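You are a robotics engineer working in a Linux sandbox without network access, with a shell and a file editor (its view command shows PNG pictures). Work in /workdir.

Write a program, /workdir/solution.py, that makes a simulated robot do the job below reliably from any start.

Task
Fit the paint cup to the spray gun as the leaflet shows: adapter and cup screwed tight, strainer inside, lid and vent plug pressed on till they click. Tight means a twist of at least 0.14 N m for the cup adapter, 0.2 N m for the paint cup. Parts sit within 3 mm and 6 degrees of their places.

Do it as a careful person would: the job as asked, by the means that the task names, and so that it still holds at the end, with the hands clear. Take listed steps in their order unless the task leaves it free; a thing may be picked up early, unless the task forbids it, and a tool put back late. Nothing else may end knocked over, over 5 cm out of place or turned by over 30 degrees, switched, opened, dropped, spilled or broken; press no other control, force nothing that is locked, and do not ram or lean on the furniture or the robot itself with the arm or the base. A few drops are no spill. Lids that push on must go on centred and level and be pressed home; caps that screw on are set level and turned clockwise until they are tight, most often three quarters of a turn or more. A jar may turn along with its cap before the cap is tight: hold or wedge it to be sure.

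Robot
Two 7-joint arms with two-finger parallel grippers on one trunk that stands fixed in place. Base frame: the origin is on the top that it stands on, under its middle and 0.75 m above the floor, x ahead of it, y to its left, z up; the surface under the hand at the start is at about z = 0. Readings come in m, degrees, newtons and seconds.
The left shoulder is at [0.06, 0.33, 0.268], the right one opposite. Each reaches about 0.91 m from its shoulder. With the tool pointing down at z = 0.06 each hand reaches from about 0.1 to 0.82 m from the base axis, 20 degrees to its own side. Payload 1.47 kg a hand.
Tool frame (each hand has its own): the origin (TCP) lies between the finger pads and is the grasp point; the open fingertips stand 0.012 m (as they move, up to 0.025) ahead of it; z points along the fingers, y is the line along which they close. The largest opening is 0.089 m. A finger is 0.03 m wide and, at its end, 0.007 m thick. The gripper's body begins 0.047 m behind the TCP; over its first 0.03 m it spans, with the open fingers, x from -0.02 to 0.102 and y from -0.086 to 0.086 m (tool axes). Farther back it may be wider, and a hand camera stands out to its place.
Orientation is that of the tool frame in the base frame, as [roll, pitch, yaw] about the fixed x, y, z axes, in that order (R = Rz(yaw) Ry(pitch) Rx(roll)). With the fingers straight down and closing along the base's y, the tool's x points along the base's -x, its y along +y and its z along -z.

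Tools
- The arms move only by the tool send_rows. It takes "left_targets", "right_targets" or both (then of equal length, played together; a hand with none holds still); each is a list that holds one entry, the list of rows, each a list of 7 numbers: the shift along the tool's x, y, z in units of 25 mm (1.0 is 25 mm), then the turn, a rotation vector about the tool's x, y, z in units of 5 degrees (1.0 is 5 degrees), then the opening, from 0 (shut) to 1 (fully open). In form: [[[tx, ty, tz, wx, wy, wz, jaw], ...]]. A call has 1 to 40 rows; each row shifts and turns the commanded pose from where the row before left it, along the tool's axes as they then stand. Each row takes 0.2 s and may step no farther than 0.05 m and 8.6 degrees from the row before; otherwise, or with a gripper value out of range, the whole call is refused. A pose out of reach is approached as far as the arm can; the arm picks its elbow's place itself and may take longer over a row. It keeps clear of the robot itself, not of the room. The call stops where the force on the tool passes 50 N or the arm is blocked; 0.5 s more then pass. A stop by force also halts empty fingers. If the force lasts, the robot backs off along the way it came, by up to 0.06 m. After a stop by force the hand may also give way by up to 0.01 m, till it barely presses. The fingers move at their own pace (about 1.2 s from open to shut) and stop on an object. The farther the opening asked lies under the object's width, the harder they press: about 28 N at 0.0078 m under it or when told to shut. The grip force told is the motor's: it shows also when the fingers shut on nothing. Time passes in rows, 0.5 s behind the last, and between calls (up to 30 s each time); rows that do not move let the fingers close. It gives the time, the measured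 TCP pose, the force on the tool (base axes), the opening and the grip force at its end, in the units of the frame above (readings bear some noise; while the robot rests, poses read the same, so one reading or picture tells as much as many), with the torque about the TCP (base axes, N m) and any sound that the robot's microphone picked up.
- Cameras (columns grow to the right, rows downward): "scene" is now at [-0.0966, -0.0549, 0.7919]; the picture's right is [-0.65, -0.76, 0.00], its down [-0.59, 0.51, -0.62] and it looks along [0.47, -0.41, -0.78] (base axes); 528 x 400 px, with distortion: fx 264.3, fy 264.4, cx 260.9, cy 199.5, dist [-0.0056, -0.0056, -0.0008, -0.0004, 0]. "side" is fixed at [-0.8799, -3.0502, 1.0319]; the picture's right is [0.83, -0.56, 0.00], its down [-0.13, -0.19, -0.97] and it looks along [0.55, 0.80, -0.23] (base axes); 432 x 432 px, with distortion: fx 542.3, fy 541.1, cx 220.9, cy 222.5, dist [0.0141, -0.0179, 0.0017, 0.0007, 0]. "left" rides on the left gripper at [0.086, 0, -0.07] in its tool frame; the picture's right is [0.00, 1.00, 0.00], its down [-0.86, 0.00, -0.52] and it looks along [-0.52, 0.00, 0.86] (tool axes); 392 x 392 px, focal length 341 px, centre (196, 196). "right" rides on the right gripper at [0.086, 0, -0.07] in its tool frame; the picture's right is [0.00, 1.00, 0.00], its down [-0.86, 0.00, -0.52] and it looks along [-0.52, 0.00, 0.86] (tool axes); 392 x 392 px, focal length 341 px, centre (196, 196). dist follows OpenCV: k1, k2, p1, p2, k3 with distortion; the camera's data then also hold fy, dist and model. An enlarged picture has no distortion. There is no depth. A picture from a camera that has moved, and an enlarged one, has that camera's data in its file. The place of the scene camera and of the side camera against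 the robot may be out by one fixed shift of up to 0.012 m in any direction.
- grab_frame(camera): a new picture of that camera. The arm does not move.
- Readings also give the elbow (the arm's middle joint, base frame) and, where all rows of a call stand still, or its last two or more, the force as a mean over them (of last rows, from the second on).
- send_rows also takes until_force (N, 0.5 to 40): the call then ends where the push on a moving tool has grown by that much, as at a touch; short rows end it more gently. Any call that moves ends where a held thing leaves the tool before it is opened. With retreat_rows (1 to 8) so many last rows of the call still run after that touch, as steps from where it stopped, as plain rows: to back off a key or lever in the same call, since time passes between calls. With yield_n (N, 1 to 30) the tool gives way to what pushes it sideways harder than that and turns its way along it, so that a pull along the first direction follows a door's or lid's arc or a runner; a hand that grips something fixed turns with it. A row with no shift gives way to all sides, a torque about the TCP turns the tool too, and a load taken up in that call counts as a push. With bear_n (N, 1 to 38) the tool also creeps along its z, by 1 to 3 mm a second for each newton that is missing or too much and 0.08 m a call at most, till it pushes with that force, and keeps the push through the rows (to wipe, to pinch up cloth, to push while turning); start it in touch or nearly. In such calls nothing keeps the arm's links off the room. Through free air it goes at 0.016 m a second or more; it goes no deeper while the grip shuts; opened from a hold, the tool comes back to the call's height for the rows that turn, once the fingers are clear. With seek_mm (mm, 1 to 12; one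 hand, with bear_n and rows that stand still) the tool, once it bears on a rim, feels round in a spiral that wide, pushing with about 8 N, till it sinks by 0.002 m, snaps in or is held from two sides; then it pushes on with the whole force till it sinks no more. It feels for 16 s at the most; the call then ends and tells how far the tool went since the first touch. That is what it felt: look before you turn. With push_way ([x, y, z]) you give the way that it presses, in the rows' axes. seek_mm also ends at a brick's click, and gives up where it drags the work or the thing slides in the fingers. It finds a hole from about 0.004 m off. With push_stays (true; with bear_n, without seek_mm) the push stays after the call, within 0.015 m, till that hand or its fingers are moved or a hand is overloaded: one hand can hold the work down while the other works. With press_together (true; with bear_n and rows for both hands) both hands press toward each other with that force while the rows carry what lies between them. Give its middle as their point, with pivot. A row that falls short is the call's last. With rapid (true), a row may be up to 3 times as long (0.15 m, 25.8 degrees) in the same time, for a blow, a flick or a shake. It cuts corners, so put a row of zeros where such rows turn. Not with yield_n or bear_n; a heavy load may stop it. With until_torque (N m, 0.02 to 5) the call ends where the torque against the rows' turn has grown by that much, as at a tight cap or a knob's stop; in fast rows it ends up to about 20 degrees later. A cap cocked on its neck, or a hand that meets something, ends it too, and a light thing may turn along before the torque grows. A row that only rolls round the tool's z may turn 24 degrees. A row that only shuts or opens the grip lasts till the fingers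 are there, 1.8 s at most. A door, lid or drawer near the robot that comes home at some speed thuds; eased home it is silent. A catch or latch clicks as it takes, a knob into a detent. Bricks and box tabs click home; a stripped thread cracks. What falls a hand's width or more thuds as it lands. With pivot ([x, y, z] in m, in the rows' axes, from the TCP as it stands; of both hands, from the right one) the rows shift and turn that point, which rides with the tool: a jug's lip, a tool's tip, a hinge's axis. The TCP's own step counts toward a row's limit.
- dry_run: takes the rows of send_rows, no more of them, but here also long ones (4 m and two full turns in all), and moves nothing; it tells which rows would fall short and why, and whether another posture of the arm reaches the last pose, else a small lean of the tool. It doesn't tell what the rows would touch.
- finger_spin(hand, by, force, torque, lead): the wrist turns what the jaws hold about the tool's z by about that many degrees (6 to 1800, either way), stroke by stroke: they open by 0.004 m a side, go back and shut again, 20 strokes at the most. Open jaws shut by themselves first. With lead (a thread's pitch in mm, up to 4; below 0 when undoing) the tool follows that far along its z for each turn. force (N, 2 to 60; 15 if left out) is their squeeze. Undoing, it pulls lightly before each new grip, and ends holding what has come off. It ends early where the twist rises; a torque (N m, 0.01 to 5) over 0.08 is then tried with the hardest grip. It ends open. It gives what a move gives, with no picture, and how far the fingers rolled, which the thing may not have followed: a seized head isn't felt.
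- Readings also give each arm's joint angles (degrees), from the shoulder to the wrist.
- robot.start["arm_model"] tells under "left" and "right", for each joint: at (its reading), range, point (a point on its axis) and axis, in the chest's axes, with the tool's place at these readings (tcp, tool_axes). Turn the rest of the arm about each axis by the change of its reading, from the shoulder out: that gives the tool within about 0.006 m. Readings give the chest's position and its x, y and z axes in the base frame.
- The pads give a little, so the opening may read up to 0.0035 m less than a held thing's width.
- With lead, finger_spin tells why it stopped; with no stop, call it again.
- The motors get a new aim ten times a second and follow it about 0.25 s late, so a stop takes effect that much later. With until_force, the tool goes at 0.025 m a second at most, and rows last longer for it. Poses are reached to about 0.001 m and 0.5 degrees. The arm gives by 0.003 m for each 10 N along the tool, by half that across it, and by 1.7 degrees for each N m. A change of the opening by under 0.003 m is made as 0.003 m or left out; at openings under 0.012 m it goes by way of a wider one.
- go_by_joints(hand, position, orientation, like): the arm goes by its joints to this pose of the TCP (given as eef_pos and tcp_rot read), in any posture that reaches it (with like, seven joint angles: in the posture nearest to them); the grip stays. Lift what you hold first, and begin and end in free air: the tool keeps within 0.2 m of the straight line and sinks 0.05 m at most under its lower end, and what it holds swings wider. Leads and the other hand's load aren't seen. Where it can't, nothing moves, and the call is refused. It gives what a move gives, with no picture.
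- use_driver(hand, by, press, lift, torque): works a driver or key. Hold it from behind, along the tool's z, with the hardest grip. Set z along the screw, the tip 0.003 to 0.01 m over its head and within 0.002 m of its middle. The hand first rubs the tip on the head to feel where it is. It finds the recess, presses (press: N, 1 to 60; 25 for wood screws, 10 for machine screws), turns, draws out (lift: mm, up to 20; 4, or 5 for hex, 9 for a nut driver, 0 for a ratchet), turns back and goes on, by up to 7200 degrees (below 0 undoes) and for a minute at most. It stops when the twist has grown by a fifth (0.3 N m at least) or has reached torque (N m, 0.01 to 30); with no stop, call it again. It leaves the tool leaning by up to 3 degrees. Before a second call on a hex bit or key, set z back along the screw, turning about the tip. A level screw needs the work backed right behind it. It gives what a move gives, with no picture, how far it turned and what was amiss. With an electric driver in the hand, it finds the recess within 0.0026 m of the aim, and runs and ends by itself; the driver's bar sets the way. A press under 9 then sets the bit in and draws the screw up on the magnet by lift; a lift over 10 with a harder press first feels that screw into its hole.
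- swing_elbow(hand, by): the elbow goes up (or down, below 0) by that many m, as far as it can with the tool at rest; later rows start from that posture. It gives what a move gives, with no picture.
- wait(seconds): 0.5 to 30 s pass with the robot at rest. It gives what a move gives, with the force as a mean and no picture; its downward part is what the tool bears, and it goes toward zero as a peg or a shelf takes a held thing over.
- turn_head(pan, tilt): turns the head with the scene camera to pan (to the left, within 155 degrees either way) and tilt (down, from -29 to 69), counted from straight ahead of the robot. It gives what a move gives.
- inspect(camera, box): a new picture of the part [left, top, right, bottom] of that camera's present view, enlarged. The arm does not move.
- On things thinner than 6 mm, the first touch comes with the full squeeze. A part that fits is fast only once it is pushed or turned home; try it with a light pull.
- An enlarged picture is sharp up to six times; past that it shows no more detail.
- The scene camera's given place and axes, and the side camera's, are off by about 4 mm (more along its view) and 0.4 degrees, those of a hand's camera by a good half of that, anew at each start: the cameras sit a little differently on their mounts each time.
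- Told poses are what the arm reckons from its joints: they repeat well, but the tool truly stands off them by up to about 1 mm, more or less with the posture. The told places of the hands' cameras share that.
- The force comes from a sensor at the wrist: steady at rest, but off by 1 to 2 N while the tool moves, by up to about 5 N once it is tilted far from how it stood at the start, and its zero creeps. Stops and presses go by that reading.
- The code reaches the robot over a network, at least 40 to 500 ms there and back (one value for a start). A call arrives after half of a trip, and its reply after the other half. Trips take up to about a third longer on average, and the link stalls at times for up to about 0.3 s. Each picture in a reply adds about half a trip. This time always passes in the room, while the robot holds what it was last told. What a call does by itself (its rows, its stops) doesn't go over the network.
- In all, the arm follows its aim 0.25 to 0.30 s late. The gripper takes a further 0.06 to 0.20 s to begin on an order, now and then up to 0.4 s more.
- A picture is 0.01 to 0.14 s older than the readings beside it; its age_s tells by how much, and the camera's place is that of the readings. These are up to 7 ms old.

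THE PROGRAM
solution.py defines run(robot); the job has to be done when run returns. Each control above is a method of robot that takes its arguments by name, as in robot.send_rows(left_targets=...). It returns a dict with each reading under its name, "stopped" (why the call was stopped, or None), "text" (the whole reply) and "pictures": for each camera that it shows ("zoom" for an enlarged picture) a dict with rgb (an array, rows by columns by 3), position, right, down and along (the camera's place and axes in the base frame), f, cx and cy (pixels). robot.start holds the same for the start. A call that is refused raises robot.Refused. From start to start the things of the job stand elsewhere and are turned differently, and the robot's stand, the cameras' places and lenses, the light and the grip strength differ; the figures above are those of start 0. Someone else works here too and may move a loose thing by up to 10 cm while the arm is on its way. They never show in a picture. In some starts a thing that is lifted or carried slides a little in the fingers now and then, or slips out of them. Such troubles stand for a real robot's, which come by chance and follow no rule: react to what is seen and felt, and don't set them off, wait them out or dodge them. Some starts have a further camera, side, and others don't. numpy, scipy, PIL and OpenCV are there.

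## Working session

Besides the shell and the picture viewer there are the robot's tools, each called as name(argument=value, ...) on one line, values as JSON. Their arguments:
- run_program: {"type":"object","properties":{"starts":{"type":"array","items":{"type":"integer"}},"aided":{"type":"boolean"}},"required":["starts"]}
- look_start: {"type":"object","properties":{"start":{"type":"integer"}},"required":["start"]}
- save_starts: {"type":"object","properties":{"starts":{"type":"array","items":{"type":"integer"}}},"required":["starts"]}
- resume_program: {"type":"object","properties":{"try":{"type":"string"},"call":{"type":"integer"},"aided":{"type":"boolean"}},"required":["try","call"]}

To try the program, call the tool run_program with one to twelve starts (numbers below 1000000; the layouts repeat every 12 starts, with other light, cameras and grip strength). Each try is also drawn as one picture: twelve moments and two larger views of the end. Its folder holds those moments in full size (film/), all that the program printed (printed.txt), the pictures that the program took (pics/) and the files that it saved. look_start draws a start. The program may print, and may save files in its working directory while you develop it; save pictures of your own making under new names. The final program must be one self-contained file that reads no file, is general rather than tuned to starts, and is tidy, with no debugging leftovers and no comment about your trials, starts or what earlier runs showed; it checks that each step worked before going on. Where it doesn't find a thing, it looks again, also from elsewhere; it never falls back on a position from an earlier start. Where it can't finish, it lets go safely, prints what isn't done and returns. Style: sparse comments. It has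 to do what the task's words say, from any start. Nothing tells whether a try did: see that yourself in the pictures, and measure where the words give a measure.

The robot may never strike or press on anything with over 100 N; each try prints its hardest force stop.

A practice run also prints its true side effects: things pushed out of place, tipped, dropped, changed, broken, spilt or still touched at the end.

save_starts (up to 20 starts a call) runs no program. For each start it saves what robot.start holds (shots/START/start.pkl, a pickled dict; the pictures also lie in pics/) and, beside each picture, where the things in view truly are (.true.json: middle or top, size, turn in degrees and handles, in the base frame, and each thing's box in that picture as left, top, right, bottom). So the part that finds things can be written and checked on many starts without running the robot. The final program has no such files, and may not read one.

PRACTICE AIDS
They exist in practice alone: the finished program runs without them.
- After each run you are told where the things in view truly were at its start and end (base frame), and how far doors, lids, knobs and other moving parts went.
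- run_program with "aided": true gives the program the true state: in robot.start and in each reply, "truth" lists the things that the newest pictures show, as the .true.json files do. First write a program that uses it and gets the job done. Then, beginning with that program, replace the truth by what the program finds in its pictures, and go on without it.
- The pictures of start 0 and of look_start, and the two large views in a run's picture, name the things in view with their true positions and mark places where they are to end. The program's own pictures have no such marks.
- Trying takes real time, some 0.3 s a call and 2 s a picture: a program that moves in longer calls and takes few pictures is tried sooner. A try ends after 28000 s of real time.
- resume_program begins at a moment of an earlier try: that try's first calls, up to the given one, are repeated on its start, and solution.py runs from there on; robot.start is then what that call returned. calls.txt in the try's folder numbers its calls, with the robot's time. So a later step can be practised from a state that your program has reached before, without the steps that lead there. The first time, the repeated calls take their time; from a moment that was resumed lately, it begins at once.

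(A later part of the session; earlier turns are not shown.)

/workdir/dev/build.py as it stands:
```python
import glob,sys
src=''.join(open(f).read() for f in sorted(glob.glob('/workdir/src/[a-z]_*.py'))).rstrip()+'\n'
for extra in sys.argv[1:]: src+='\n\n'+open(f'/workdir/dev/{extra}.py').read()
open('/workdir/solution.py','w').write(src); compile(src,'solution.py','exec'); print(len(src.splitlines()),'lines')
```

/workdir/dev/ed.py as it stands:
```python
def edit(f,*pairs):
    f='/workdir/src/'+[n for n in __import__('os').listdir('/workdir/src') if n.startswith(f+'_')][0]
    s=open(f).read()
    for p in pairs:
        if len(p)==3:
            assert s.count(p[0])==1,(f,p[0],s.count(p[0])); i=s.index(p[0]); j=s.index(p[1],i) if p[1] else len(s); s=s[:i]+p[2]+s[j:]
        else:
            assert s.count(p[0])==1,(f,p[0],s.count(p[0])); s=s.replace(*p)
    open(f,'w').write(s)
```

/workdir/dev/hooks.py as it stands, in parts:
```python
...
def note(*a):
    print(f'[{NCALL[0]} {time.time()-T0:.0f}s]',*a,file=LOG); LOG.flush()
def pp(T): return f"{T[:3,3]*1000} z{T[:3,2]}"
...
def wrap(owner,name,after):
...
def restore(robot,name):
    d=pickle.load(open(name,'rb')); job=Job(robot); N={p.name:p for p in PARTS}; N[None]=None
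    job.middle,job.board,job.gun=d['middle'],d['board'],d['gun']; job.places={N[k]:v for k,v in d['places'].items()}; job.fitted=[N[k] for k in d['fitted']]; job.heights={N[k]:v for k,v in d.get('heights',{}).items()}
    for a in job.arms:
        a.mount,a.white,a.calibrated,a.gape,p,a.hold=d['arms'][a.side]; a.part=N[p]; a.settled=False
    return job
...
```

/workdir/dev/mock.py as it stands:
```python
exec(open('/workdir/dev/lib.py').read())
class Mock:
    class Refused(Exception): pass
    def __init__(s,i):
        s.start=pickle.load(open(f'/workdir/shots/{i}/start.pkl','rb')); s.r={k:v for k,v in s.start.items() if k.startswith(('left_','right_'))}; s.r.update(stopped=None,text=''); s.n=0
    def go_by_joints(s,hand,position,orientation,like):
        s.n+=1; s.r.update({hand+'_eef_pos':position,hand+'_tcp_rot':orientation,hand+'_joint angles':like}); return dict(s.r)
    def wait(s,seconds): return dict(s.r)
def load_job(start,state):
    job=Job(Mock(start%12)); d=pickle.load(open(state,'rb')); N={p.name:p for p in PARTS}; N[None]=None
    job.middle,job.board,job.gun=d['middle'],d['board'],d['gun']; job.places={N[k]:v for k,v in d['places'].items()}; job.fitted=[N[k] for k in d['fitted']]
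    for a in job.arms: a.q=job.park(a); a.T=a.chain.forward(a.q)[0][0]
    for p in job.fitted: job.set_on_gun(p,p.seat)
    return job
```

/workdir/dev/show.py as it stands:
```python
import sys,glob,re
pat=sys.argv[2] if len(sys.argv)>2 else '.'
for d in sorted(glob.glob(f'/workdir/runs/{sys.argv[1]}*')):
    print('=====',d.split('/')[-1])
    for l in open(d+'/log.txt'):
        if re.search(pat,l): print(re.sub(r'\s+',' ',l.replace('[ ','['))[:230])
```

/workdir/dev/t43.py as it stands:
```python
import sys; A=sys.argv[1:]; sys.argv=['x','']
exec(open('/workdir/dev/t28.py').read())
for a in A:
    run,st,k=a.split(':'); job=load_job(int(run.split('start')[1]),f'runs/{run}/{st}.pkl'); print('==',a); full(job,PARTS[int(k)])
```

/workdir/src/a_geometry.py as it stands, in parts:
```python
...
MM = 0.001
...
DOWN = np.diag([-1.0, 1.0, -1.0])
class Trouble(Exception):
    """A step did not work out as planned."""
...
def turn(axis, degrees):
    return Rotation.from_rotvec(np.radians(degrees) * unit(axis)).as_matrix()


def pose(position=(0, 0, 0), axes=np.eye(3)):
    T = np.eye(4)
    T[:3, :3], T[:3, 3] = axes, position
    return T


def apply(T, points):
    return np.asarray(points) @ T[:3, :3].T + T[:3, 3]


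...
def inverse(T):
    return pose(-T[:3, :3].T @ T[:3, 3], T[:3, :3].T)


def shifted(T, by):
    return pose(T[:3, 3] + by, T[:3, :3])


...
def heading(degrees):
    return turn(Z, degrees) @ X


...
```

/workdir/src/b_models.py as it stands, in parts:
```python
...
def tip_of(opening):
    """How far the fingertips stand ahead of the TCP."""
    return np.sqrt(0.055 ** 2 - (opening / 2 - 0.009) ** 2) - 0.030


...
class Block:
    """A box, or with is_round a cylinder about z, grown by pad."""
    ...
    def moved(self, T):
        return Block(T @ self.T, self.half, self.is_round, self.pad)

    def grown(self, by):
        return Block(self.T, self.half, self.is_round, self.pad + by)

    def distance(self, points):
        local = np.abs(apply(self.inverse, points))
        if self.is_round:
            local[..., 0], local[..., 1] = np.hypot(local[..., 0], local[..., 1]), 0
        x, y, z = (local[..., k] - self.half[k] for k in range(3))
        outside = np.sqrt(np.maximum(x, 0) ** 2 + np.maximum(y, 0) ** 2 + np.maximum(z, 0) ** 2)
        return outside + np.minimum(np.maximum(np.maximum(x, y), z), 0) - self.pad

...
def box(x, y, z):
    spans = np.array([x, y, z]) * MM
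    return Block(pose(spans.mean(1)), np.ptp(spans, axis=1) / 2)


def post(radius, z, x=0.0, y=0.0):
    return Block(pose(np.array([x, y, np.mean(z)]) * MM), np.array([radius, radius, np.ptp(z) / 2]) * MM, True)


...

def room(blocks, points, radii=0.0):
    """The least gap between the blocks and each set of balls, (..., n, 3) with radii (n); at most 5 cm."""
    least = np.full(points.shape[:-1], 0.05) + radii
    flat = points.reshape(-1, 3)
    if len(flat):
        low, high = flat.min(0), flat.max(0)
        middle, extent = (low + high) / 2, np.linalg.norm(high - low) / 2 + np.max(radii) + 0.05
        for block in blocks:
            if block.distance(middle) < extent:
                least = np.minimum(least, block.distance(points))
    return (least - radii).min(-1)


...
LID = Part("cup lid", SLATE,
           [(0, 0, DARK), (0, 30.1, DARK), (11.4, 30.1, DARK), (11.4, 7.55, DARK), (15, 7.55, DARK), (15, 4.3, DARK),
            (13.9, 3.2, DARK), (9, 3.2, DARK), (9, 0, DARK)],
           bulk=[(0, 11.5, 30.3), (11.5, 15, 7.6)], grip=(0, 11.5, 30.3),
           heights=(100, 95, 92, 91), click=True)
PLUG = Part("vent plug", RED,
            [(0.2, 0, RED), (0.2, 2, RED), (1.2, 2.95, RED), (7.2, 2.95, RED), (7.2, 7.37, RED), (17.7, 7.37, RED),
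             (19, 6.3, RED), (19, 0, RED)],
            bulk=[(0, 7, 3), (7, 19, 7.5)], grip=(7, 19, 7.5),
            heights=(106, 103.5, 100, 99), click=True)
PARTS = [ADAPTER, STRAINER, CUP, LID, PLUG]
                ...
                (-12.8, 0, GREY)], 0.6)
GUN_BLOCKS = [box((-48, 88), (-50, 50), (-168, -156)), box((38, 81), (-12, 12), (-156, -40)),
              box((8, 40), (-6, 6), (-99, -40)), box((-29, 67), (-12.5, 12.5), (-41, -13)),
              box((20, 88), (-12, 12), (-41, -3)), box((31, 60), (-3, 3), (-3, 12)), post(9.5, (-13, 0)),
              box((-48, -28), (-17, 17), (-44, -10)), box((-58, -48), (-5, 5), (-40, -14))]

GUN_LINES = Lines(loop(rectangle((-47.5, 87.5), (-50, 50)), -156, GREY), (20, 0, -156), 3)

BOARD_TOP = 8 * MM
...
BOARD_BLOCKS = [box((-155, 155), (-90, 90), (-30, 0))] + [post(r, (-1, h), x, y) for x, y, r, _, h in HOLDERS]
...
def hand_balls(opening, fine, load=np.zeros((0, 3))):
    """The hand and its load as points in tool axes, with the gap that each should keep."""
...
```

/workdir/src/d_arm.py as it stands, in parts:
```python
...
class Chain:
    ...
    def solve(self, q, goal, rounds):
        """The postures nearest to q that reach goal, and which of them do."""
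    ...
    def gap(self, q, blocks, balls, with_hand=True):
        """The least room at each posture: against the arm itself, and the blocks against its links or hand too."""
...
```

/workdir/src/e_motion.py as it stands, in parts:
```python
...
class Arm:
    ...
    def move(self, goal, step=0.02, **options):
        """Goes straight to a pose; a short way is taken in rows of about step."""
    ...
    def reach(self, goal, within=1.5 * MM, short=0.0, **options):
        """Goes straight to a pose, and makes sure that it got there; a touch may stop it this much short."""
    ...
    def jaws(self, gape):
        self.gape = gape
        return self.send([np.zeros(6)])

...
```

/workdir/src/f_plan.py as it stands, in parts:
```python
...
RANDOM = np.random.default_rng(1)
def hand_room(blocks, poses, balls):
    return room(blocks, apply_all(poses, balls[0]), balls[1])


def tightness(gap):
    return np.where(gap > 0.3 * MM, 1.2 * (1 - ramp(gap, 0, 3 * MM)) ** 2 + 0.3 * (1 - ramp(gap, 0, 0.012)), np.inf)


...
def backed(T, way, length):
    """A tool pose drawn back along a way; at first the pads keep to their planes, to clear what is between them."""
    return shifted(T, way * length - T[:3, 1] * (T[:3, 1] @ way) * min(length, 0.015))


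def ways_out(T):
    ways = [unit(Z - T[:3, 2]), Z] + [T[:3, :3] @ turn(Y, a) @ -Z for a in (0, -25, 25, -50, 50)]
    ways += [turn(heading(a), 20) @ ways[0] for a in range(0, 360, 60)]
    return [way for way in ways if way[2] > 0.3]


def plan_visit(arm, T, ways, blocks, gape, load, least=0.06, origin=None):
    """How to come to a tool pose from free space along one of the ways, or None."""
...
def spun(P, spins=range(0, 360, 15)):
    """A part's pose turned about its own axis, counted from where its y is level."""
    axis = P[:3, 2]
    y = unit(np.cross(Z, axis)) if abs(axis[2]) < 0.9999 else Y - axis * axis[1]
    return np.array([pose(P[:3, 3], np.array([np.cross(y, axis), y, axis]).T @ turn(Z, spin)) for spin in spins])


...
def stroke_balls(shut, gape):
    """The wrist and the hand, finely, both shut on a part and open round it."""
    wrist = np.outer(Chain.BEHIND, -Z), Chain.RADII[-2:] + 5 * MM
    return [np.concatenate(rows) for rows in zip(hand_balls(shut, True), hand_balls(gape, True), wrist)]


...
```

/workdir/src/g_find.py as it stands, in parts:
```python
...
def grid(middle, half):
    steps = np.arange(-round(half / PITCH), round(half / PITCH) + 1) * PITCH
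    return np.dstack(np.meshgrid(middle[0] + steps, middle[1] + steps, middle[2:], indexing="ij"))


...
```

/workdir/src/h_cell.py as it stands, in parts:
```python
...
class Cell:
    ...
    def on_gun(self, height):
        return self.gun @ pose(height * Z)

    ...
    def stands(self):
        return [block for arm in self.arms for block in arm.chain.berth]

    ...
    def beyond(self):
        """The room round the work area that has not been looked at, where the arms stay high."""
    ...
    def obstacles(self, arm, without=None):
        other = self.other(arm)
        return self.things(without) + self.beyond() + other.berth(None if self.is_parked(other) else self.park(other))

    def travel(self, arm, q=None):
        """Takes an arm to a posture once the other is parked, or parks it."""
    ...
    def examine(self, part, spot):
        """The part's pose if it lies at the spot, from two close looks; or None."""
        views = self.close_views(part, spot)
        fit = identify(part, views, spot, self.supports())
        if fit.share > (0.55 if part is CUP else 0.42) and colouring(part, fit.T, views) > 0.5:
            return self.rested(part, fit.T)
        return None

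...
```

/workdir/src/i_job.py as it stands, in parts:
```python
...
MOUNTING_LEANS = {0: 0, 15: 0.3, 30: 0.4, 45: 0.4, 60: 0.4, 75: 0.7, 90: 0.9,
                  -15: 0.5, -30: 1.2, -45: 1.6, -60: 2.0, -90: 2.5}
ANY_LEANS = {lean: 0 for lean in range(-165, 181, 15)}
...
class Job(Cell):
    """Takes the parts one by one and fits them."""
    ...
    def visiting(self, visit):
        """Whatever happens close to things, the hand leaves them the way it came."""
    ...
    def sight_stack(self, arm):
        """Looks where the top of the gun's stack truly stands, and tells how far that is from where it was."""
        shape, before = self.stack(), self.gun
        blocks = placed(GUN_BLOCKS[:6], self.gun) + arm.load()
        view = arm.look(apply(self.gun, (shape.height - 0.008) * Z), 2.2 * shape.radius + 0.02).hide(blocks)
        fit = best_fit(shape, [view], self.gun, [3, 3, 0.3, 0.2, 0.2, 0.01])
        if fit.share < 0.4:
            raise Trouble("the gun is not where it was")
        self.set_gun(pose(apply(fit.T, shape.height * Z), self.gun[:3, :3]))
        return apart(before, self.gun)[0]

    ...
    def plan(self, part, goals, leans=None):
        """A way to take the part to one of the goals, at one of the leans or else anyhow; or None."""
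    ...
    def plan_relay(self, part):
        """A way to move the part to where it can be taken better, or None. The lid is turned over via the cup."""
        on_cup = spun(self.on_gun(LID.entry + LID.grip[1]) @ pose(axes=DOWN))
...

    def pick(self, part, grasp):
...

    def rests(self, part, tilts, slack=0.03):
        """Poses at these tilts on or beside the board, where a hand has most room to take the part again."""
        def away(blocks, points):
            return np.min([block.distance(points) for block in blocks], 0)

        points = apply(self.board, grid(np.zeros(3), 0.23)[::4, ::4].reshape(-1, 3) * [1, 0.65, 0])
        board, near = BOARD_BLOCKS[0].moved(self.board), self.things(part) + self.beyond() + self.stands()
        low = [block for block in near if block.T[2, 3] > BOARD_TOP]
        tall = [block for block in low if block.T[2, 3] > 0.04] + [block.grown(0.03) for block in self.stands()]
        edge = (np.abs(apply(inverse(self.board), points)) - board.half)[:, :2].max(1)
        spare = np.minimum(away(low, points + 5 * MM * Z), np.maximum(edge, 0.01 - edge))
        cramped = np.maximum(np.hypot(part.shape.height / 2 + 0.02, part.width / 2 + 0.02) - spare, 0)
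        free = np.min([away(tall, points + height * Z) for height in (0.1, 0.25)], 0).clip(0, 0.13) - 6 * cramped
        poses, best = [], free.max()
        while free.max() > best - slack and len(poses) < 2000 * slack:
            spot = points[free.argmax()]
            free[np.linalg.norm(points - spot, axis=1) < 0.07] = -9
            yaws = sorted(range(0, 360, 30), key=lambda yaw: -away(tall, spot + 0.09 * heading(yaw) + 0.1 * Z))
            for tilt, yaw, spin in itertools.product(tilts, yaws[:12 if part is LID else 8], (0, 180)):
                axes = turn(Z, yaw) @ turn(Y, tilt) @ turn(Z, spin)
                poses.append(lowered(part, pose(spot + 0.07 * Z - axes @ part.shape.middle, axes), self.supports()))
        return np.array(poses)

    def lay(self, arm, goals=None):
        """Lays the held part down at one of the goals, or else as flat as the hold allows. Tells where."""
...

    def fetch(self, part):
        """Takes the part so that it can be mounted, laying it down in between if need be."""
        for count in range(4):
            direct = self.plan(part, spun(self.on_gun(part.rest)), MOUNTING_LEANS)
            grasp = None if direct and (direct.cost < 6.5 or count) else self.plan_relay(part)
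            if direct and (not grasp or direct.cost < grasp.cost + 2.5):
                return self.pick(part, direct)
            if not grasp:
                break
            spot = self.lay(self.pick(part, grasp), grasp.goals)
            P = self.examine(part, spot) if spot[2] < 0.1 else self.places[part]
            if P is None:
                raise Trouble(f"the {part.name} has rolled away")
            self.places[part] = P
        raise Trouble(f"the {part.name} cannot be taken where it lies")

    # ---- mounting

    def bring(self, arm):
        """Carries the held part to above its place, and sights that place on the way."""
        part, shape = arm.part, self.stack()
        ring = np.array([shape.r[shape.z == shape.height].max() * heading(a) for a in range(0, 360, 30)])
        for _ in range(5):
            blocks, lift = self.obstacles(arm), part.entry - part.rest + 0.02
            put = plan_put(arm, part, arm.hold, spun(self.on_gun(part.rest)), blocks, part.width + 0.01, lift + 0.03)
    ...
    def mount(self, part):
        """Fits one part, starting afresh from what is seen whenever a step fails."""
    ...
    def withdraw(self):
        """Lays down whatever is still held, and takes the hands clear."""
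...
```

View /workdir/dev/a.png

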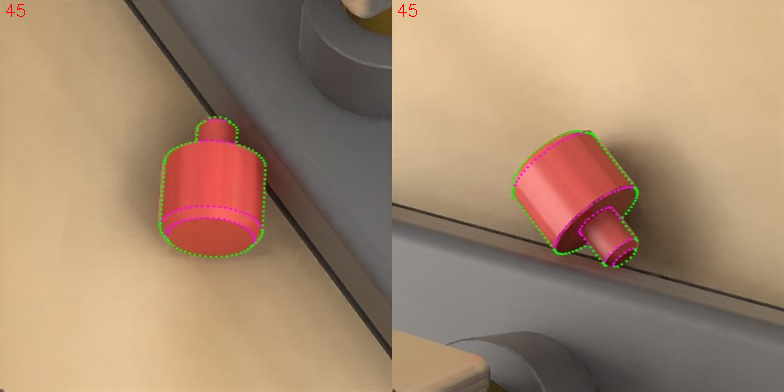

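```bash
cd /workdir && export OMP_NUM_THREADS=1 && cat >> src/f_plan.py <<'E'
def plan_stroke(part, P, shifts, blocks, obstacles):
    """A visit of the shut fingers to the part's top, and the first of the shifts that they can make; or None."""
    rim = apply(P, part.shape.rings[:, :3])
    top = rim[rim[:, 2] > rim[:, 2].max() - 0.7 * MM].mean(0)
    corners = np.array([(x, y, tip_of(0)) for x in (-0.016, 0.016) for y in (-0.007, 0.007)])
    poses = []
    for axis, lean, yaw in itertools.product((X, Y), (0, 20, -20, 35, -35, 50, -50), range(0, 360, 20)):
        axes = turn(Z, yaw) @ turn(axis, lean) @ DOWN
        tips = corners @ axes.T
        poses.append(pose(top - tips[tips[:, 2] < tips[:, 2].min() + MM].mean(0), axes))
    poses, (points, radii) = np.array(poses), stroke_balls(0, 0)
    gaps = hand_room(blocks, poses, (points[::-5], radii[::-5]))
    poses, gaps = poses[gaps > MM], gaps[gaps > MM]
    for shift in shifts:
        ends = np.array([shifted(T, shift) for T in poses]).reshape(-1, 4, 4)
        cost = tightness(np.minimum(gaps, hand_room(blocks, ends, (points[::-5], radii[::-5])))) + poses[:, 2, 2]
        for k in np.argsort(cost + RANDOM.uniform(0, 0.1, len(cost)))[:min(12, np.isfinite(cost).sum())]:
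            path = np.array([shifted(poses[k], shift * share) for share in np.linspace(0, 1, 5)])
            for arm, near in obstacles.items() if hand_room(blocks, path, (points, radii)).min() > MM else ():
                visit = plan_visit(arm, path[0], ways_out(path[0]), near, 0, np.zeros((0, 3)))
                if visit:
                    along, reached = arm.chain.solve([visit.q] * len(path), path, 20)
                    if reached.all() and arm.chain.gap(along, near, hand_balls(0, False), False).min() > 0:
                        return visit, shift
    return None


E
python - <<'E'
exec(open('dev/ed.py').read())
edit('i',('''    def rests(self, part, tilts, slack=0.03):''','''        poses, best = [], free.max()''','''    def freedom(self, part, points):
        """How much room a hand has to take the part at each of these points on the table, and the tall things."""
        board, near = BOARD_BLOCKS[0].moved(self.board), self.things(part) + self.beyond() + self.stands()
        low = [block for block in near if block.T[2, 3] > BOARD_TOP]
        tall = [block for block in low if block.T[2, 3] > 0.04] + [block.grown(0.03) for block in self.stands()]
        edge = (np.abs(apply(inverse(self.board), points)) - board.half)[:, :2].max(1)
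        spare = np.minimum(away(low, points + 5 * MM * Z), np.maximum(edge, 0.01 - edge))
        cramped = np.maximum(np.hypot(part.shape.height / 2 + 0.02, part.width / 2 + 0.02) - spare, 0)
        return np.min([away(tall, points + height * Z) for height in (0.1, 0.25)], 0).clip(0, 0.13) - 6 * cramped, tall

    def rests(self, part, tilts, slack=0.03):
        """Poses at these tilts on or beside the board, where a hand has most room to take the part again."""
        points = apply(self.board, grid(np.zeros(3), 0.23)[::4, ::4].reshape(-1, 3) * [1, 0.65, 0])
        free, tall = self.freedom(part, points)
'''),
('''    def fetch(self, part):''','''    # ---- mounting''','''    def plan_drag(self, part):
        """A way to draw the part towards free room with the fingertips, or None."""
        P, things = self.places[part], self.things(part)
        shifts = np.array([0.04 * heading(a) for a in range(0, 360, 20)])
        skin = apply(P, part.skin) + 2 * MM * Z
        gaps = np.array([room(things, skin + share * shifts[:, None]) for share in (0, 0.1, 0.3, 0.6)])
        shifts = shifts[gaps.min(0) > min(gaps[0, 0], MM) - 0.7 * MM]
        middle = apply(P, part.shape.middle) * [1, 1, 0] + BOARD_TOP * Z
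        free = self.freedom(part, middle + 0.7 * shifts)[0]
        return plan_stroke(part, P, shifts[np.argsort(-free)[:8]], things + self.beyond() + self.stands(),
                           {arm: self.obstacles(arm, part) for arm in self.arms})

    def drag(self, part, visit, shift):
        """Draws the part along under the fingertips, and tells about where it then lies."""
        arm, P = visit.arm, self.places[part]
        arm.jaws(0)
        self.travel(arm, visit.q)
        with self.visiting(visit) as way:
            arm.reach(backed(visit.T, way, 0.02), until_force=6)
            arm.reach(shifted(visit.T, 4 * MM * Z), short=4 * MM, until_force=4)
            arm.move(shifted(visit.T, -5 * MM * Z), step=0.002, until_force=3)
            arm.move(shifted(arm.T, -1.3 * MM * Z))
            arm.move(shifted(arm.T, shift), step=0.004, until_force=10)
            arm.move(shifted(arm.T, 6 * MM * Z))
            arm.reach(shifted(visit.T, 4 * MM * Z), within=3 * MM, until_force=6)
        self.places[part] = shifted(P, 0.6 * shift)
        return apply(self.places[part], part.grip.mean() * Z)

    def fetch(self, part):
        """Takes the part so that it can be mounted, moving it to a better place first if need be."""
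        for count in range(5):
            direct = self.plan(part, spun(self.on_gun(part.rest)), MOUNTING_LEANS)
            grasp = None if direct and (direct.cost < 6.5 or count) else self.plan_relay(part)
            if direct and (not grasp or direct.cost < grasp.cost + 2.5):
                return self.pick(part, direct)
            stroke = None if grasp else self.plan_drag(part)
            if not grasp and not stroke:
                break
            spot = self.lay(self.pick(part, grasp), grasp.goals) if grasp else self.drag(part, *stroke)
            P = self.examine(part, spot) if spot[2] < 0.1 else self.places[part]
            if P is None:
                raise Trouble(f"the {part.name} has rolled away")
            self.places[part] = P
        raise Trouble(f"the {part.name} cannot be taken where it lies")

'''))
edit('b',('''def room(blocks, points, radii=0.0):''','''def away(blocks, points):
    return np.min([block.distance(points) for block in blocks], 0)


def room(blocks, points, radii=0.0):'''))
E
cat >> dev/hooks.py <<'E'
wrap(G,'plan_stroke',lambda r,a,t:note('stroke',r and (r[0].arm.side,pp(r[0].T),r[0].T[:3,0],'shift',r[1]*1000),f'{t:.1f}s'))
wrap(Job,'drag',lambda r,a,t:note('== done drag'))
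E
cat > dev/t44.py <<'E'
__name__='x'; A=__import__('sys').argv[1:]; exec(open('/workdir/dev/t13.py').read())
for a in A:
    run,st,k=a.split(':'); job=load_job(int(run.split('start')[1]),f'runs/{run}/{st}.pkl'); t=time.time(); r=job.plan_drag(PARTS[int(k)])
    print(a,r and (r[0].arm.side,r[0].cost,r[0].T[:3,3],r[0].T[:3,2],r[0].T[:3,0],r[1]*1000),time.time()-t)
E
python dev/t44.py 022_start22:s367:3 022_start23:s460:4
cat > dev/x9.py <<'E'
def run(robot):
    t=robot.start['time']; job=restore(robot,'/workdir/runs/022_start23/s460.pkl' if t>850 else '/workdir/runs/022_start22/s367.pkl')
    job.plan_relay=lambda part:Job.plan(job,part,job.rests(part,[0 if part is LID else 90]),ANY_LEANS)
    for part in PARTS:
        if part not in job.fitted: job.mount(part)
    job.withdraw()
E
grep -A1 -E '^--- 460 ' runs/022_start23/full.txt | tail -1;  grep -A1 -E '^--- 367 ' runs/022_start22/full.txt | tail -1; python dev/build.py x9 hooks
```

```text
022_start22:s367:3 ('right', np.float64(1.0580376746346267), array([ 0.09, -0.2 ,  0.05]), array([ 0.29, -0.5 , -0.82]), array([-0.41,  0.71, -0.57]), array([ 37.59, -13.68,   0.  ])) 0.9846642017364502
022_start23:s460:4 None 0.2371973991394043
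5.44 times; it has an f, cx and cy of its own
1.96 times; it has an f, cx and cy of its own
2082 lines
```

```bash
cd /workdir && export OMP_NUM_THREADS=1 && grep -A4 -E '^--- 460 ' runs/022_start23/full.txt | grep time;  grep -A4 -E '^--- 367 ' runs/022_start22/full.txt | grep time; cat > dev/t45.py <<'E'
__name__='x'; exec(open('/workdir/dev/t13.py').read())
job=load_job(23,'runs/022_start23/s460.pkl'); part=PLUG; P=job.places[part]; things=job.things(part)
print('in gun',(inverse(job.gun)@P)[:3,2:]*[1,1000], 'column',apply(inverse(job.gun),[.06,-.33,0]))
shifts = np.array([0.04 * heading(a) for a in range(0, 360, 20)]); skin = apply(P, part.skin) + 2 * MM * Z
print(np.array([room(things, skin + share * shifts[:, None]) for share in (0, 0.1, 0.3, 0.6)])*1000)
blocks=things+job.beyond()+job.stands()
rim = apply(P, part.shape.rings[:, :3]); top = rim[rim[:, 2] > rim[:, 2].max() - 0.7 * MM].mean(0); print(top)
corners = np.array([(x, y, tip_of(0)) for x in (-0.016, 0.016) for y in (-0.007, 0.007)])
for axis in (X,Y):
  for lean in (0,20,-20,35,-35,50,-50):
    poses=[]
    for yaw in range(0,360,20):
        axes = turn(Z, yaw) @ turn(axis, lean) @ DOWN; tips = corners @ axes.T
        poses.append(pose(top - tips[tips[:, 2] < tips[:, 2].min() + MM].mean(0), axes))
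    g=np.array([hand_room([b],np.array(poses),stroke_balls(0,0)) for b in blocks]); k=g.min(0).argmax()
    print(axis,lean,k*20,round(g.min(0).max()*1000,1),(blocks[g[:,k].argmin()].T[:3,3]*1000).round(),(g.min(0)>MM).sum())
E
python dev/t45.py
```

```text
5.44 times; it has an f, cx and cy of its own
time: 938.3
1.96 times; it has an f, cx and cy of its own
time: 743.5
in gun [[   0.59   90.83]
 [   0.81   -6.24]
 [  -0.   -160.56]] column [ 0.27 -0.04 -0.18]
[[ 0.44  0.44  0.44  0.44  0.44  0.44  0.44  0.44  0.44  0.44  0.44  0.44  0.44  0.44  0.44  0.44  0.44  0.44]
 [-2.93 -3.17 -3.24 -3.08 -2.27 -1.1   0.26  1.64  1.83  1.83  1.83  1.83  1.83  1.83  1.83  0.63 -0.75 -1.99]
 [-5.7  -5.7  -5.7  -5.7  -5.7  -3.89 -0.11  1.83  1.83  1.83  1.83  1.83  1.83  1.83  1.83  0.99 -3.08 -5.58]
 [-5.7  -5.7  -5.7  -5.7  -5.7  -5.7  -0.66  1.83  1.83  1.83  1.83  1.83  1.83  1.83  1.83  1.54 -5.46 -5.7 ]]
[ 0.22 -0.27  0.02]
[1. 0. 0.] 0 200 -13.6 [ 258. -248.  154.] 0
[1. 0. 0.] 20 260 -13.1 [ 254. -251.   78.] 0
[1. 0. 0.] -20 80 -13.1 [ 254. -251.   78.] 0
[1. 0. 0.] 35 240 -3.0 [ 254. -251.   78.] 0
[1. 0. 0.] -35 160 -2.8 [ 254. -251.   78.] 0
[1. 0. 0.] 50 220 -0.5 [ 254. -251.   78.] 0
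[1. 0. 0.] -50 220 -0.6 [ 254. -251.   78.] 0
[0. 1. 0.] 0 200 -13.6 [ 258. -248.  154.] 0
[0. 1. 0.] 20 180 -8.5 [ 258. -248.  154.] 0
[0. 1. 0.] -20 60 -13.2 [ 258. -248.  154.] 0
[0. 1. 0.] 35 300 -9.0 [ 258. -248.  154.] 0
[0. 1. 0.] -35 80 -4.2 [ 254. -251.   78.] 0
[0. 1. 0.] 50 260 -6.2 [ 258. -248.  154.] 0
[0. 1. 0.] -50 140 -6.6 [ 224. -274.   -7.] 0
```

```bash
cd /workdir && export OMP_NUM_THREADS=1 && python - <<'E'
exec(open('dev/ed.py').read())
edit('b',('''GUN_BLOCKS = [box((-48, 88)''','''
GUN_LINES''','''GUN_BLOCKS = [box((-48, 88), (-50, 50), (-168, -156)),
              Block(pose([0.059, 0, -0.098], turn(Y, -6.4)), [0.016, 0.013, 0.058]),
              box((8, 40), (-6, 6), (-99, -40)), box((-29, 67), (-12.5, 12.5), (-41, -13)),
              box((20, 67), (-12, 12), (-41, -3)), box((67, 88), (-7, 7), (-39, -6)), box((31, 60), (-3, 3), (-3, 12)),
              post(9.5, (-13, 0)), box((-48, -28), (-17, 17), (-44, -10)), box((-58, -48), (-5, 5), (-40, -14))]
'''))
edit('i',("GUN_BLOCKS[:6]","GUN_BLOCKS[:7]"))
edit('f',('''    corners = np.array([(x, y, tip_of(0))''','''    poses, (points, radii)''','''    tips, poses = np.array([(x, y, tip_of(0)) for x in (-0.013, 0, 0.013) for y in (-0.006, 0.006)]), []
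    for angles in itertools.product(range(0, 360, 20), range(-45, 46, 15), range(-45, 46, 15)):
        axes = Rotation.from_euler("ZXY", angles, degrees=True).as_matrix() @ DOWN
        poses += [pose(top - tip, axes) for tip in tips @ axes.T if tip[2] < (tips @ axes[2]).min() + MM]
'''),
('''    gaps = hand_room(blocks, poses, (points[::-5], radii[::-5]))
    poses, gaps = poses[gaps > MM], gaps[gaps > MM]
''','''    for every in (-61, -5):
        gaps = hand_room(blocks, poses, (points[::every], radii[::every]))
        poses, gaps = poses[gaps > MM], gaps[gaps > MM]
'''))
E
python dev/t44.py 022_start22:s367:3 022_start23:s460:4; python dev/t43.py 022_start22:s367:3 022_start23:s460:4; python dev/build.py x9 hooks
```

```text
022_start22:s367:3 ('left', np.float64(1.2371839585230442), array([ 0.09, -0.19,  0.05]), array([ 0.,  0., -1.]), array([-0.17,  0.98,  0.  ]), array([ 37.59, -13.68,   0.  ])) 0.8841888904571533
022_start23:s460:4 ('right', np.float64(1.1749925513249455), array([ 0.21, -0.29,  0.05]), array([-0.17,  0.47, -0.87]), array([0.94, 0.34, 0.  ]), array([-30.64, -25.71,   0.  ])) 0.297349214553833
== 022_start22:s367:3
cup lid NONE 46s
== 022_start23:s460:4
nt plug NONE 38s
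2082 lines
```

resume_program(try="022_start23", call=460, aided=true)

```text
start 23: the program ran to its end; ended at 1402 s after 304 calls; force stops 0; side effects: none; picture: runs/024_start23/film.png
truly, at the start (base frame, m): spray gun middle [0.291, -0.228, 0.098], turned -147.0 degrees; paint strainer middle [0.198, -0.131, 0.025], turned -47.0 degrees; cup adapter middle [0.163, -0.175, 0.021], turned 113.0 degrees; paint cup middle [0.367, -0.497, 0.028], turned -69.0 degrees; cup lid middle [0.212, -0.411, 0.016], turned -96.0 degrees; vent plug middle [0.177, -0.351, 0.016], turned -164.0 degrees; webcam middle [0.351, 0.108, 0.044], turned 90.0 degrees; desk calendar middle [0.565, 0.095, 0.064], turned 94.0 degrees; spray gun leaflet middle [0.648, -0.25, 0.133], turned -90.0 degrees; spray gun board middle [0.225, -0.275, 0.015], turned -85.0 degrees; portable hard drive middle [0.29, 0.24, 0.011], turned 98.0 degrees; computer monitor power button middle [0.491, 0.303, 0.084], slid to -0.0 (shut 0.0, open 0.004)
truly, at the end (base frame, m): spray gun middle [0.291, -0.228, 0.098], turned -147.0 degrees; cup adapter middle [0.304, -0.22, 0.185], turned 56.0 degrees; paint cup middle [0.304, -0.22, 0.234], turned 105.0 degrees; cup lid middle [0.304, -0.22, 0.275], turned 84.0 degrees; vent plug middle [0.305, -0.219, 0.292], turned -41.0 degrees; spray gun board middle [0.225, -0.275, 0.015], turned -85.0 degrees
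truly, parts that move: computer monitor power button slides from 0 (shut) to 4 (open) mm: -0 at the start, -0 to -0 on the way, -0 at the end
Looking again: the top of the vent plug is not where it should be.
Looking again: the top of the vent plug is not where it should be.
Looking again: the top of the vent plug is not where it should be.
Looking again: the top of the vent plug is not where it should be.
Looking again: the top of the vent plug is not where it should be.
CRASH   ~^^^^^^^^
  File "solution.py", line 1853, in press
    raise Trouble(f"the top of the {part.name} is not where it should be")
<run_path>.Trouble: the top of the vent plug is not where it should be
```

resume_program(try="022_start22", call=367, aided=true)

```text
start 22: the program ran to its end; ended at 1857 s after 682 calls; force stops 0; side effects: none; picture: runs/025_start22/film.png
truly, at the start (base frame, m): spray gun middle [0.18, -0.06, 0.098], turned -90.0 degrees; paint strainer middle [0.082, 0.106, 0.006], turned -12.0 degrees; cup adapter middle [0.037, -0.139, 0.017], turned -164.0 degrees; paint cup middle [0.225, -0.307, 0.028], turned -96.0 degrees; cup lid middle [0.087, -0.23, 0.014], turned 149.0 degrees; spray gun leaflet middle [0.548, -0.05, 0.133], turned -90.0 degrees; purple tape roll middle [0.411, -0.232, 0.023], turned 90.0 degrees; desk calendar middle [0.465, 0.295, 0.064], turned 94.0 degrees
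truly, at the end (base frame, m): spray gun middle [0.179, -0.06, 0.098], turned -91.0 degrees; paint cup middle [0.18, -0.045, 0.234], turned 145.0 degrees; cup lid middle [0.18, -0.045, 0.275], turned 51.0 degrees; vent plug middle [0.18, -0.045, 0.285], turned -73.0 degrees
Looking again: the cup lid is not where it was.
Looking again: the vent plug has rolled away.
Looking again: the vent plug cannot be taken where it lies.
```

```bash
cd /workdir && python dev/show.py 024 'stroke|touch|stopped|id_|done|TROUBLE|err|grasp|fit' | cut -c1-210 | head -62
```

```text
===== 024_start23
[0 834s] grasp None 0.1s 
[0 835s] grasp None 0.2s 
[0 835s] stroke ('right', '[213.41 -285.93 46.59] z[-0.17 0.47 -0.87]', array([0.94, 0.34, 0. ]), 'shift', array([-30.64, -25.71, 0. ])) 0.2s 
[19 863s] touch {} tip [109.28 -3.99 -150.81] F [-0.5 0.1 0.9] M [0.04 -0.06 -0.02] 
[25 874s] == done drag 
[45 901s] fit 1 id_plug share 0.84 [0.88 0.8 ] [214.79 -263.28 15.55] z[0.18 -0.98 -0.01] moved [-0.87 0.26 -0.21] [30.42 5.31 8.75] 
[45 901s] grasp None 0.1s 
[45 901s] grasp None 0.2s 
[45 902s] stroke ('right', '[215.51 -293.75 43.95] z[-0.45 0.54 -0.71]', array([0.77, 0.64, 0. ]), 'shift', array([-20. , -34.64, 0. ])) 0.3s 
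[57 919s] touch {} tip [116.6 -1.24 -149.95] F [-0.9 -0.1 1.4] M [0.06 -0.08 -0.07] 
[63 927s] == done drag 
[78 942s] fit 2 id_plug share 0.66 [0.57 0.74] [214.91 -291.97 7.9 ] z[-0.19 0.72 0.67] moved [0.55 -0.24 -1.34] [12.75 -5.41 9.42] 
[78 943s] grasp 6.60 right (np.int64(-90), np.int64(0)) hold [27. 0. 20.48] gape 22 pick 1.05 [213.31 -285.79 42.76] z[-0.17 0.65 -0.74] [ 32. 41. -78. 154. -130. -80. 158.] 1.1s 
[99 971s] fit 3 pick share 0.45 [0.45] [215.42 -293.89 8.92] z[-0.18 0.71 0.69] moved [0.59 -2.06 -0.4 ] [1.27 0.38 -0.38] 
[99 971s] err [1.71 -6.11 -3.5 ] tilt 46.7 135 
[108 981s] fit 4 held_slid share 0.63 [0.63] [221.48 -316.15 72.6 ] z[-0.18 0.71 0.68] moved [-1.67 0.14 0.87] [-0. 0.3 0. ] 
[108 981s] err [0.71 -4.34 -3.87] tilt 47.1 135 0.5s 
[108 981s] == done pick vent plug 
[123 1007s] fit 5 held share 0.56 [0.56] [303.73 -218.56 336.25] z[0. -0. 1.] moved [0.03 0.04 0.02] [-0. -0.32 -0. ] 
[123 1007s] err [-0.24 0.43 -6.15] tilt 0.2 178 0.5s 
[127 1014s] fit 6 sight_stack share 0.84 [0.84] [304.22 -219.28 176.01] z[-0. -0. 1.] moved [0.31 -0.46 0.01] [0.01 -0.01 -0. ] 
[131 1021s] fit 7 held share 0.57 [0.57] [304.05 -218.89 335.95] z[0. -0. 1.] moved [0.11 -0.08 0.03] [-0.01 0.08 -0.02] 
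[131 1021s] err [0.1 0.09 -6.45] tilt 0.3 178 0.5s 
[135 1027s] fit 8 held share 0.68 [0.68] [304.73 -219.5 288.25] z[-0. 0.01 1. ] moved [-0.17 -0.19 0.01] [0.01 0.14 0.01] 
[135 1027s] err [0.72 -0.44 -6.15] tilt 0.3 179 0.4s 
[139 1034s] touch {} load [-0.09 -0.25 99.82] F [-0.5 -0.6 1.2] M [0.04 0. -0.09] 
[142 1037s] == done insert 
[149 1043s] fit 9 check_on_gun share 0.58 [0.58] [303.95 -219.83 276.3 ] z[0. 0.04 1. ] moved [-0.24 -0.16 0.29] [-2.32 0.06 -0. ] 
[149 1043s] err [-0.04 -0.44 -6.11] tilt 2.3 180 
[152 1049s] touch {} tip [-0.96 0.36 125.24] F [-0.8 -0.4 0.9] M [0.06 -0.09 0. ] 
[152 1049s] press TROUBLE the top of the vent plug is not where it should be 
[154 1052s] fasten TROUBLE the top of the vent plug is not where it should be 
[174 1073s] fit 10 <genexpr> share 0.55 [0.53 0.58] [305.57 -219.06 276.66] z[-0.05 -0.01 1. ] moved [1.76 0.91 1.64] [0.57 -3.11 -0. ] 
[174 1073s] err [1.05 -0.16 -5.76] tilt 3.2 180 
[174 1074s] fit 11 <genexpr> share 0.56 [0.53 0.59] [305.61 -219.1 276.79] z[-0.05 -0.01 1. ] moved [1.81 0.86 0.78] [0.65 -3.06 -0. ] 
[174 1074s] err [1.1 -0.21 -5.62] tilt 3.1 180 
[174 1074s] fit 12 <genexpr> share 0.58 [0.55 0.61] [305.68 -219.73 277.39] z[-0.04 0.01 1. ] moved [1.98 0.44 -4.62] [-0.63 -2.47 0. ] 
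[174 1074s] err [1.27 -0.62 -5.02] tilt 2.5 180 
[179 1079s] fit 13 check_on_gun share 0.52 [0.52] [304.38 -219.42 276.28] z[-0.01 0.01 1. ] moved [-1.39 0.43 0.28] [-0.69 -0.49 -0. ] 
[179 1079s] err [0.29 -0.3 -6.12] tilt 0.8 180 
[182 1085s] touch {} tip [ 0.52 -0.18 125.34] F [-0.7 -0.8 1.1] M [0.1 -0.06 0. ] 
[182 1085s] press TROUBLE the top of the vent plug is not where it should be 
[184 1087s] fasten TROUBLE the top of the vent plug is not where it should be 
[201 1106s] fit 14 <genexpr> share 0.57 [0.54 0.6 ] [305.41 -219.15 276.64] z[-0.05 0.02 1. ] moved [1.63 1.03 1.63] [-1.04 -2.65 0. ] 
[201 1106s] err [0.97 0.02 -5.77] tilt 2.8 180 
[201 1106s] fit 15 <genexpr> share 0.57 [0.54 0.6 ] [305.41 -219.15 276.69] z[-0.05 0.02 1. ] moved [1.63 1.04 0.68] [-1.06 -2.63 0. ] 
[201 1106s] err [0.97 0.03 -5.72] tilt 2.8 180 
[201 1106s] fit 16 <genexpr> share 0.56 [0.5 0.62] [305.19 -218.62 276.88] z[-0.02 -0.03 1. ] moved [1.64 1.11 -5.13] [1.66 -1.21 -0. ] 
[201 1106s] err [0.98 0.11 -5.53] tilt 2.1 180 
[206 1112s] fit 17 check_on_gun share 0.54 [0.54] [304.15 -218.87 276.36] z[0.02 0.01 1. ] moved [-1.12 0.35 0.36] [-0.38 0.88 0. ] 
[206 1112s] err [0.3 0.2 -6.04] tilt 1.0 180 
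[209 1116s] touch {} tip [ 0.08 0. 125.24] F [-0.6 -0.7 1.3] M [0.09 -0.06 0.01] 
[209 1116s] press TROUBLE the top of the vent plug is not where it should be 
[211 1118s] fasten TROUBLE the top of the vent plug is not where it should be 
[230 1138s] fit 18 <genexpr> share 0.56 [0.48 0.63] [305.05 -218.82 276.51] z[-0.01 0.03 1. ] moved [1.21 0.18 1.51] [-1.71 -0.56 -0. ] 
[230 1138s] err [0.95 0.47 -5.89] tilt 1.8 180 
[230 1138s] fit 19 <genexpr> share 0.57 [0.51 0.63] [305.46 -217.89 276.88] z[-0.04 -0.03 1. ] moved [1.38 0.52 0.87] [1.83 -2.06 0. ] 
[230 1138s] err [1.12 0.8 -5.53] tilt 2.8 180 
[230 1139s] fit 20 <genexpr> share 0.58 [0.52 0.63] [305.49 -217.55 277.23] z[-0.03 -0.05 1. ] moved [1.45 0.65 -4.79] [3.04 -1.78 -0. ] 
[230 1139s] err [1.19 0.94 -5.19] tilt 3.5 180 
[236 1145s] fit 21 check_on_gun share 0.48 [0.48] [304.43 -219.07 276.23] z[-0. 0.01 1. ] moved [-1.1 -1.46 0.23] [-0.34 -0.27 -0. ] 
```

```bash
cd /workdir && python dev/show.py 025 'stroke|touch|stopped|id_|done|TROUBLE|grasp|pick' | grep -v 'grasp None' | cut -c1-210 | head -62
```

```text
===== 025_start22
[0 604s] stroke ('right', '[ 87.32 -187.67 48.48] z[0. 0. -1.]', array([-0.5 , 0.87, 0. ]), 'shift', array([37.59, -13.68, 0. ])) 0.6s 
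[17 622s] touch {} tip [143.75 -92.97 -157.16] F [0.3 -0.2 0.1] M [0.05 0.03 -0.01] 
[23 629s] == done drag 
[42 650s] fit 1 id_lid share 0.56 [0.52 0.6 ] [ 82.77 -234.33 6.51] z[-0.01 0.22 0.97] moved [-1.53 -2.96 -1.69] [-12.95 -0.55 0.01] 
[42 651s] grasp 5.85 right (np.int64(-15), np.int64(170)) hold [4.29 0. 23.76] gape 68 pick 1.97 [ 82.82 -227. 29.51] z[-0.03 -0.47 -0.88] [100. -21. -19. 165. -9. 64. 8.] 1.1s 
[54 667s] fit 2 pick share 0.41 [0.41] [ 84.03 -233.43 5.92] z[0. 0.21 0.98] moved [1.34 0.83 -0.57] [0.55 0.47 -0.65] 
[55 668s] pick TROUBLE the cup lid is not where it was 
[55 668s] fetch TROUBLE the cup lid is not where it was 
[83 698s] fit 3 id_lid share 0.79 [0.79 0.79] [ 85.15 -232.41 5.84] z[-0.03 -0.19 0.98] moved [-1.86 -1.5 -2.29] [10.86 -1.75 -0.01] 
[83 698s] grasp 8.08 left (np.int64(-30), np.int64(0)) hold [5.67 0. 23.19] gape 68 pick 2.62 [ 85.49 -230.25 29.5 ] z[-0.05 -0.32 -0.95] [-64. -18. 152. 131. 40. 17. 136.] 0.7s 
[111 743s] fit 4 pick share 0.73 [0.73] [ 83.95 -232.74 5.5 ] z[-0.03 -0.18 0.98] moved [-1.19 -0.26 -0.21] [-0.61 0.08 -0.01] 
[121 755s] == done pick cup lid 
[143 797s] touch {} load [-0.38 -0.4 93.09] F [0.6 0.2 0.4] M [-0.05 0.11 0.01] 
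[146 800s] == done insert 
[155 811s] touch {} tip [ 0.2 0.67 107.64] F [0. -0.1 0. ] M [0.01 -0.01 0. ] 
[156 815s] touch {'bear_n': 14} tip [ 1.71 0.45 107.44] F [0.7 2.9 14.4] M [0.08 0.02 0.01] 
[157 819s] touch {'bear_n': 22} tip [ 1.38 0.48 105.74] F [1.2 2.8 22.2] M [0.09 0.02 -0.02] 
[163 825s] == done fasten cup lid 
[163 826s] stroke ('left', '[105.45 -40.63 47.46] z[0.22 0.13 -0.97]', array([0.5 , -0.87, -0. ]), 'shift', array([-6.95, -39.39, 0. ])) 1.2s 
[190 859s] touch {} tip [ -6.16 -68.38 -152.33] F [0.1 0.1 1. ] M [0. 0. -0.04] 
[196 868s] == done drag 
[216 894s] fit 12 id_plug share 0.83 [0.79 0.86] [105.33 -45.62 8.8 ] z[-0.71 0.44 0.55] moved [-1.67 -1.45 -1.42] [-13.05 7.47 -22.73] 
[216 895s] stroke ('right', '[94.4 -40.55 53.85] z[0.13 0.53 -0.84]', array([-0.28, 0.83, 0.48]), 'shift', array([-6.95, -39.39, 0. ])) 1.0s 
[239 938s] touch {} tip [-15.7 -81.78 -145.41] F [1.2 -0.6 0. ] M [0.09 0.11 0.06] 
[245 946s] == done drag 
[265 973s] fit 13 id_plug share 0.35 [0.33 0.38] [93.04 -37.66 6.79] z[-0.11 -0.1 0.99] moved [-0.01 7.45 -1.1 ] [5.53 -6.44 -0.01] 
[265 973s] fetch TROUBLE the vent plug has rolled away 
[293 1006s] fit 14 id_plug share 0.76 [0.77 0.74] [102.95 -43.19 16.43] z[-0.86 0.51 -0.01] moved [1.26 0.56 1.02] [-0.33 -0.57 -0.66] 
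[293 1007s] stroke ('right', '[93.55 -51.1 46.69] z[0. 0. -1.]', array([0.5 , -0.87, 0. ]), 'shift', array([-6.95, -39.39, 0. ])) 0.5s 
[303 1025s] touch {} tip [ 7.17 -84.29 -153.06] F [0.4 -0.6 1. ] M [0.12 0.11 -0.03] 
[309 1034s] == done drag 
[319 1043s] fit 15 id_plug share 0.81 [0.82 0.8 ] [99.57 -48.19 15.33] z[-0.91 0.42 0.04] moved [0.31 0.22 0.38] [1.05 1.81 5.29] 
[319 1044s] stroke ('right', '[89.58 -57.24 46.69] z[0. 0. -1.]', array([0.5 , -0.87, 0. ]), 'shift', array([-6.95, -39.39, 0. ])) 0.3s 
[327 1057s] touch {} tip [ 13.25 -88.27 -152.96] F [0.6 -0.8 0.7] M [0.14 0.1 -0.04] 
[333 1065s] == done drag 
[350 1088s] fit 16 id_plug share 0.75 [0.71 0.79] [99.27 -50.39 16.23] z[-0.92 0.4 0.01] moved [-1.07 4.04 1.04] [0.3 0.57 6.45] 
[350 1089s] stroke ('right', '[89.15 -59.7 46.69] z[0. 0. -1.]', array([0.5 , -0.87, 0. ]), 'shift', array([-6.95, -39.39, 0. ])) 0.3s 
[358 1101s] touch {} tip [ 16.8 -88.12 -152.96] F [0.6 -0.5 1. ] M [0.09 0.13 -0.03] 
[364 1110s] == done drag 
[379 1128s] fit 17 id_plug share 0.76 [0.79 0.73] [98.07 -54.35 15.79] z[-0.94 0.33 -0.02] moved [-0.08 0.14 0.32] [ 0.04 -0.96 -19.16] 
[379 1129s] stroke ('right', '[87.64 -64.47 46.7 ] z[0. 0. -1.]', array([0.5 , -0.87, 0. ]), 'shift', array([-6.95, -39.39, 0. ])) 0.9s 
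[389 1146s] touch {} tip [ 21.29 -89.85 -153.06] F [0.6 -1. 1.1] M [0.14 0.09 -0.03] 
[395 1155s] == done drag 
[411 1172s] fit 18 id_plug share 0.85 [0.83 0.87] [96.57 -58.9 16.85] z[-0.96 0.29 -0.02] moved [-0.15 0.08 1.39] [ 0.03 -0.94 -16.76] 
[411 1173s] stroke ('left', '[88.31 -69.12 46.7 ] z[0. 0. -1.]', array([-0.17, -0.98, 0. ]), 'shift', array([ 6.95, -39.39, 0. ])) 0.4s 
[439 1214s] touch {} tip [ 26.97 -89.01 -153.26] F [1. -0.2 1. ] M [0.01 0.1 -0.02] 
[445 1222s] == done drag 
[467 1246s] fit 19 id_plug share 0.84 [0.86 0.81] [95.23 -62.2 14.08] z[-0.99 0.14 -0.01] moved [-0.52 2.1 -1.33] [-0.35 -0.56 22.15] 
[467 1246s] fetch TROUBLE the vent plug cannot be taken where it lies 
[475 1254s] face TROUBLE no place to look from 
[479 1260s] face TROUBLE no place to look from 
[502 1284s] fit 20 id_plug share 0.09 [0.05 0.12] [380.9 -234.48 7.23] z[0.56 0.82 0.09] moved [0.08 -1.77 0.79] [4.55 -2.64 -4.4 ] 
[509 1292s] fit 21 id_plug share 0.15 [0.11 0.19] [393.48 -234.13 9.28] z[-0.99 -0.04 -0.13] moved [0.15 -0.1 0.67] [-0. -7.66 2.09] 
[548 1327s] face TROUBLE no place to look from 
[548 1327s] face TROUBLE no place to look from 
[548 1327s] face TROUBLE no place to look from 
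[576 1364s] fit 22 id_plug share 0.82 [0.87 0.78] [94.52 -62.87 14.79] z[-0.99 0.14 0. ] moved [1.19 0.38 -0.53] [-0.01 0.08 -8.16] 
[576 1365s] grasp 5.32 right (np.int64(90), np.int64(170)) hold [-4.6 0. 22.48] gape 22 pick 2.59 [89.41 -66.08 37.47] z[0.02 0.17 -0.98] [122. -66. -32. 163. -35. 72. -57.] 1.0s 
[587 1380s] fit 23 pick share 0.85 [0.85] [95.76 -62.4 15.71] z[-0.99 0.13 -0.01] moved [1.23 0.39 0.24] [-0.11 -0.79 0.5 ] 
[597 1391s] == done pick vent plug 
[605 1408s] touch {} load [123.32 124.88 -168.41] F [0.2 -1.5 2.5] M [0.13 0.09 -0.02] 
```

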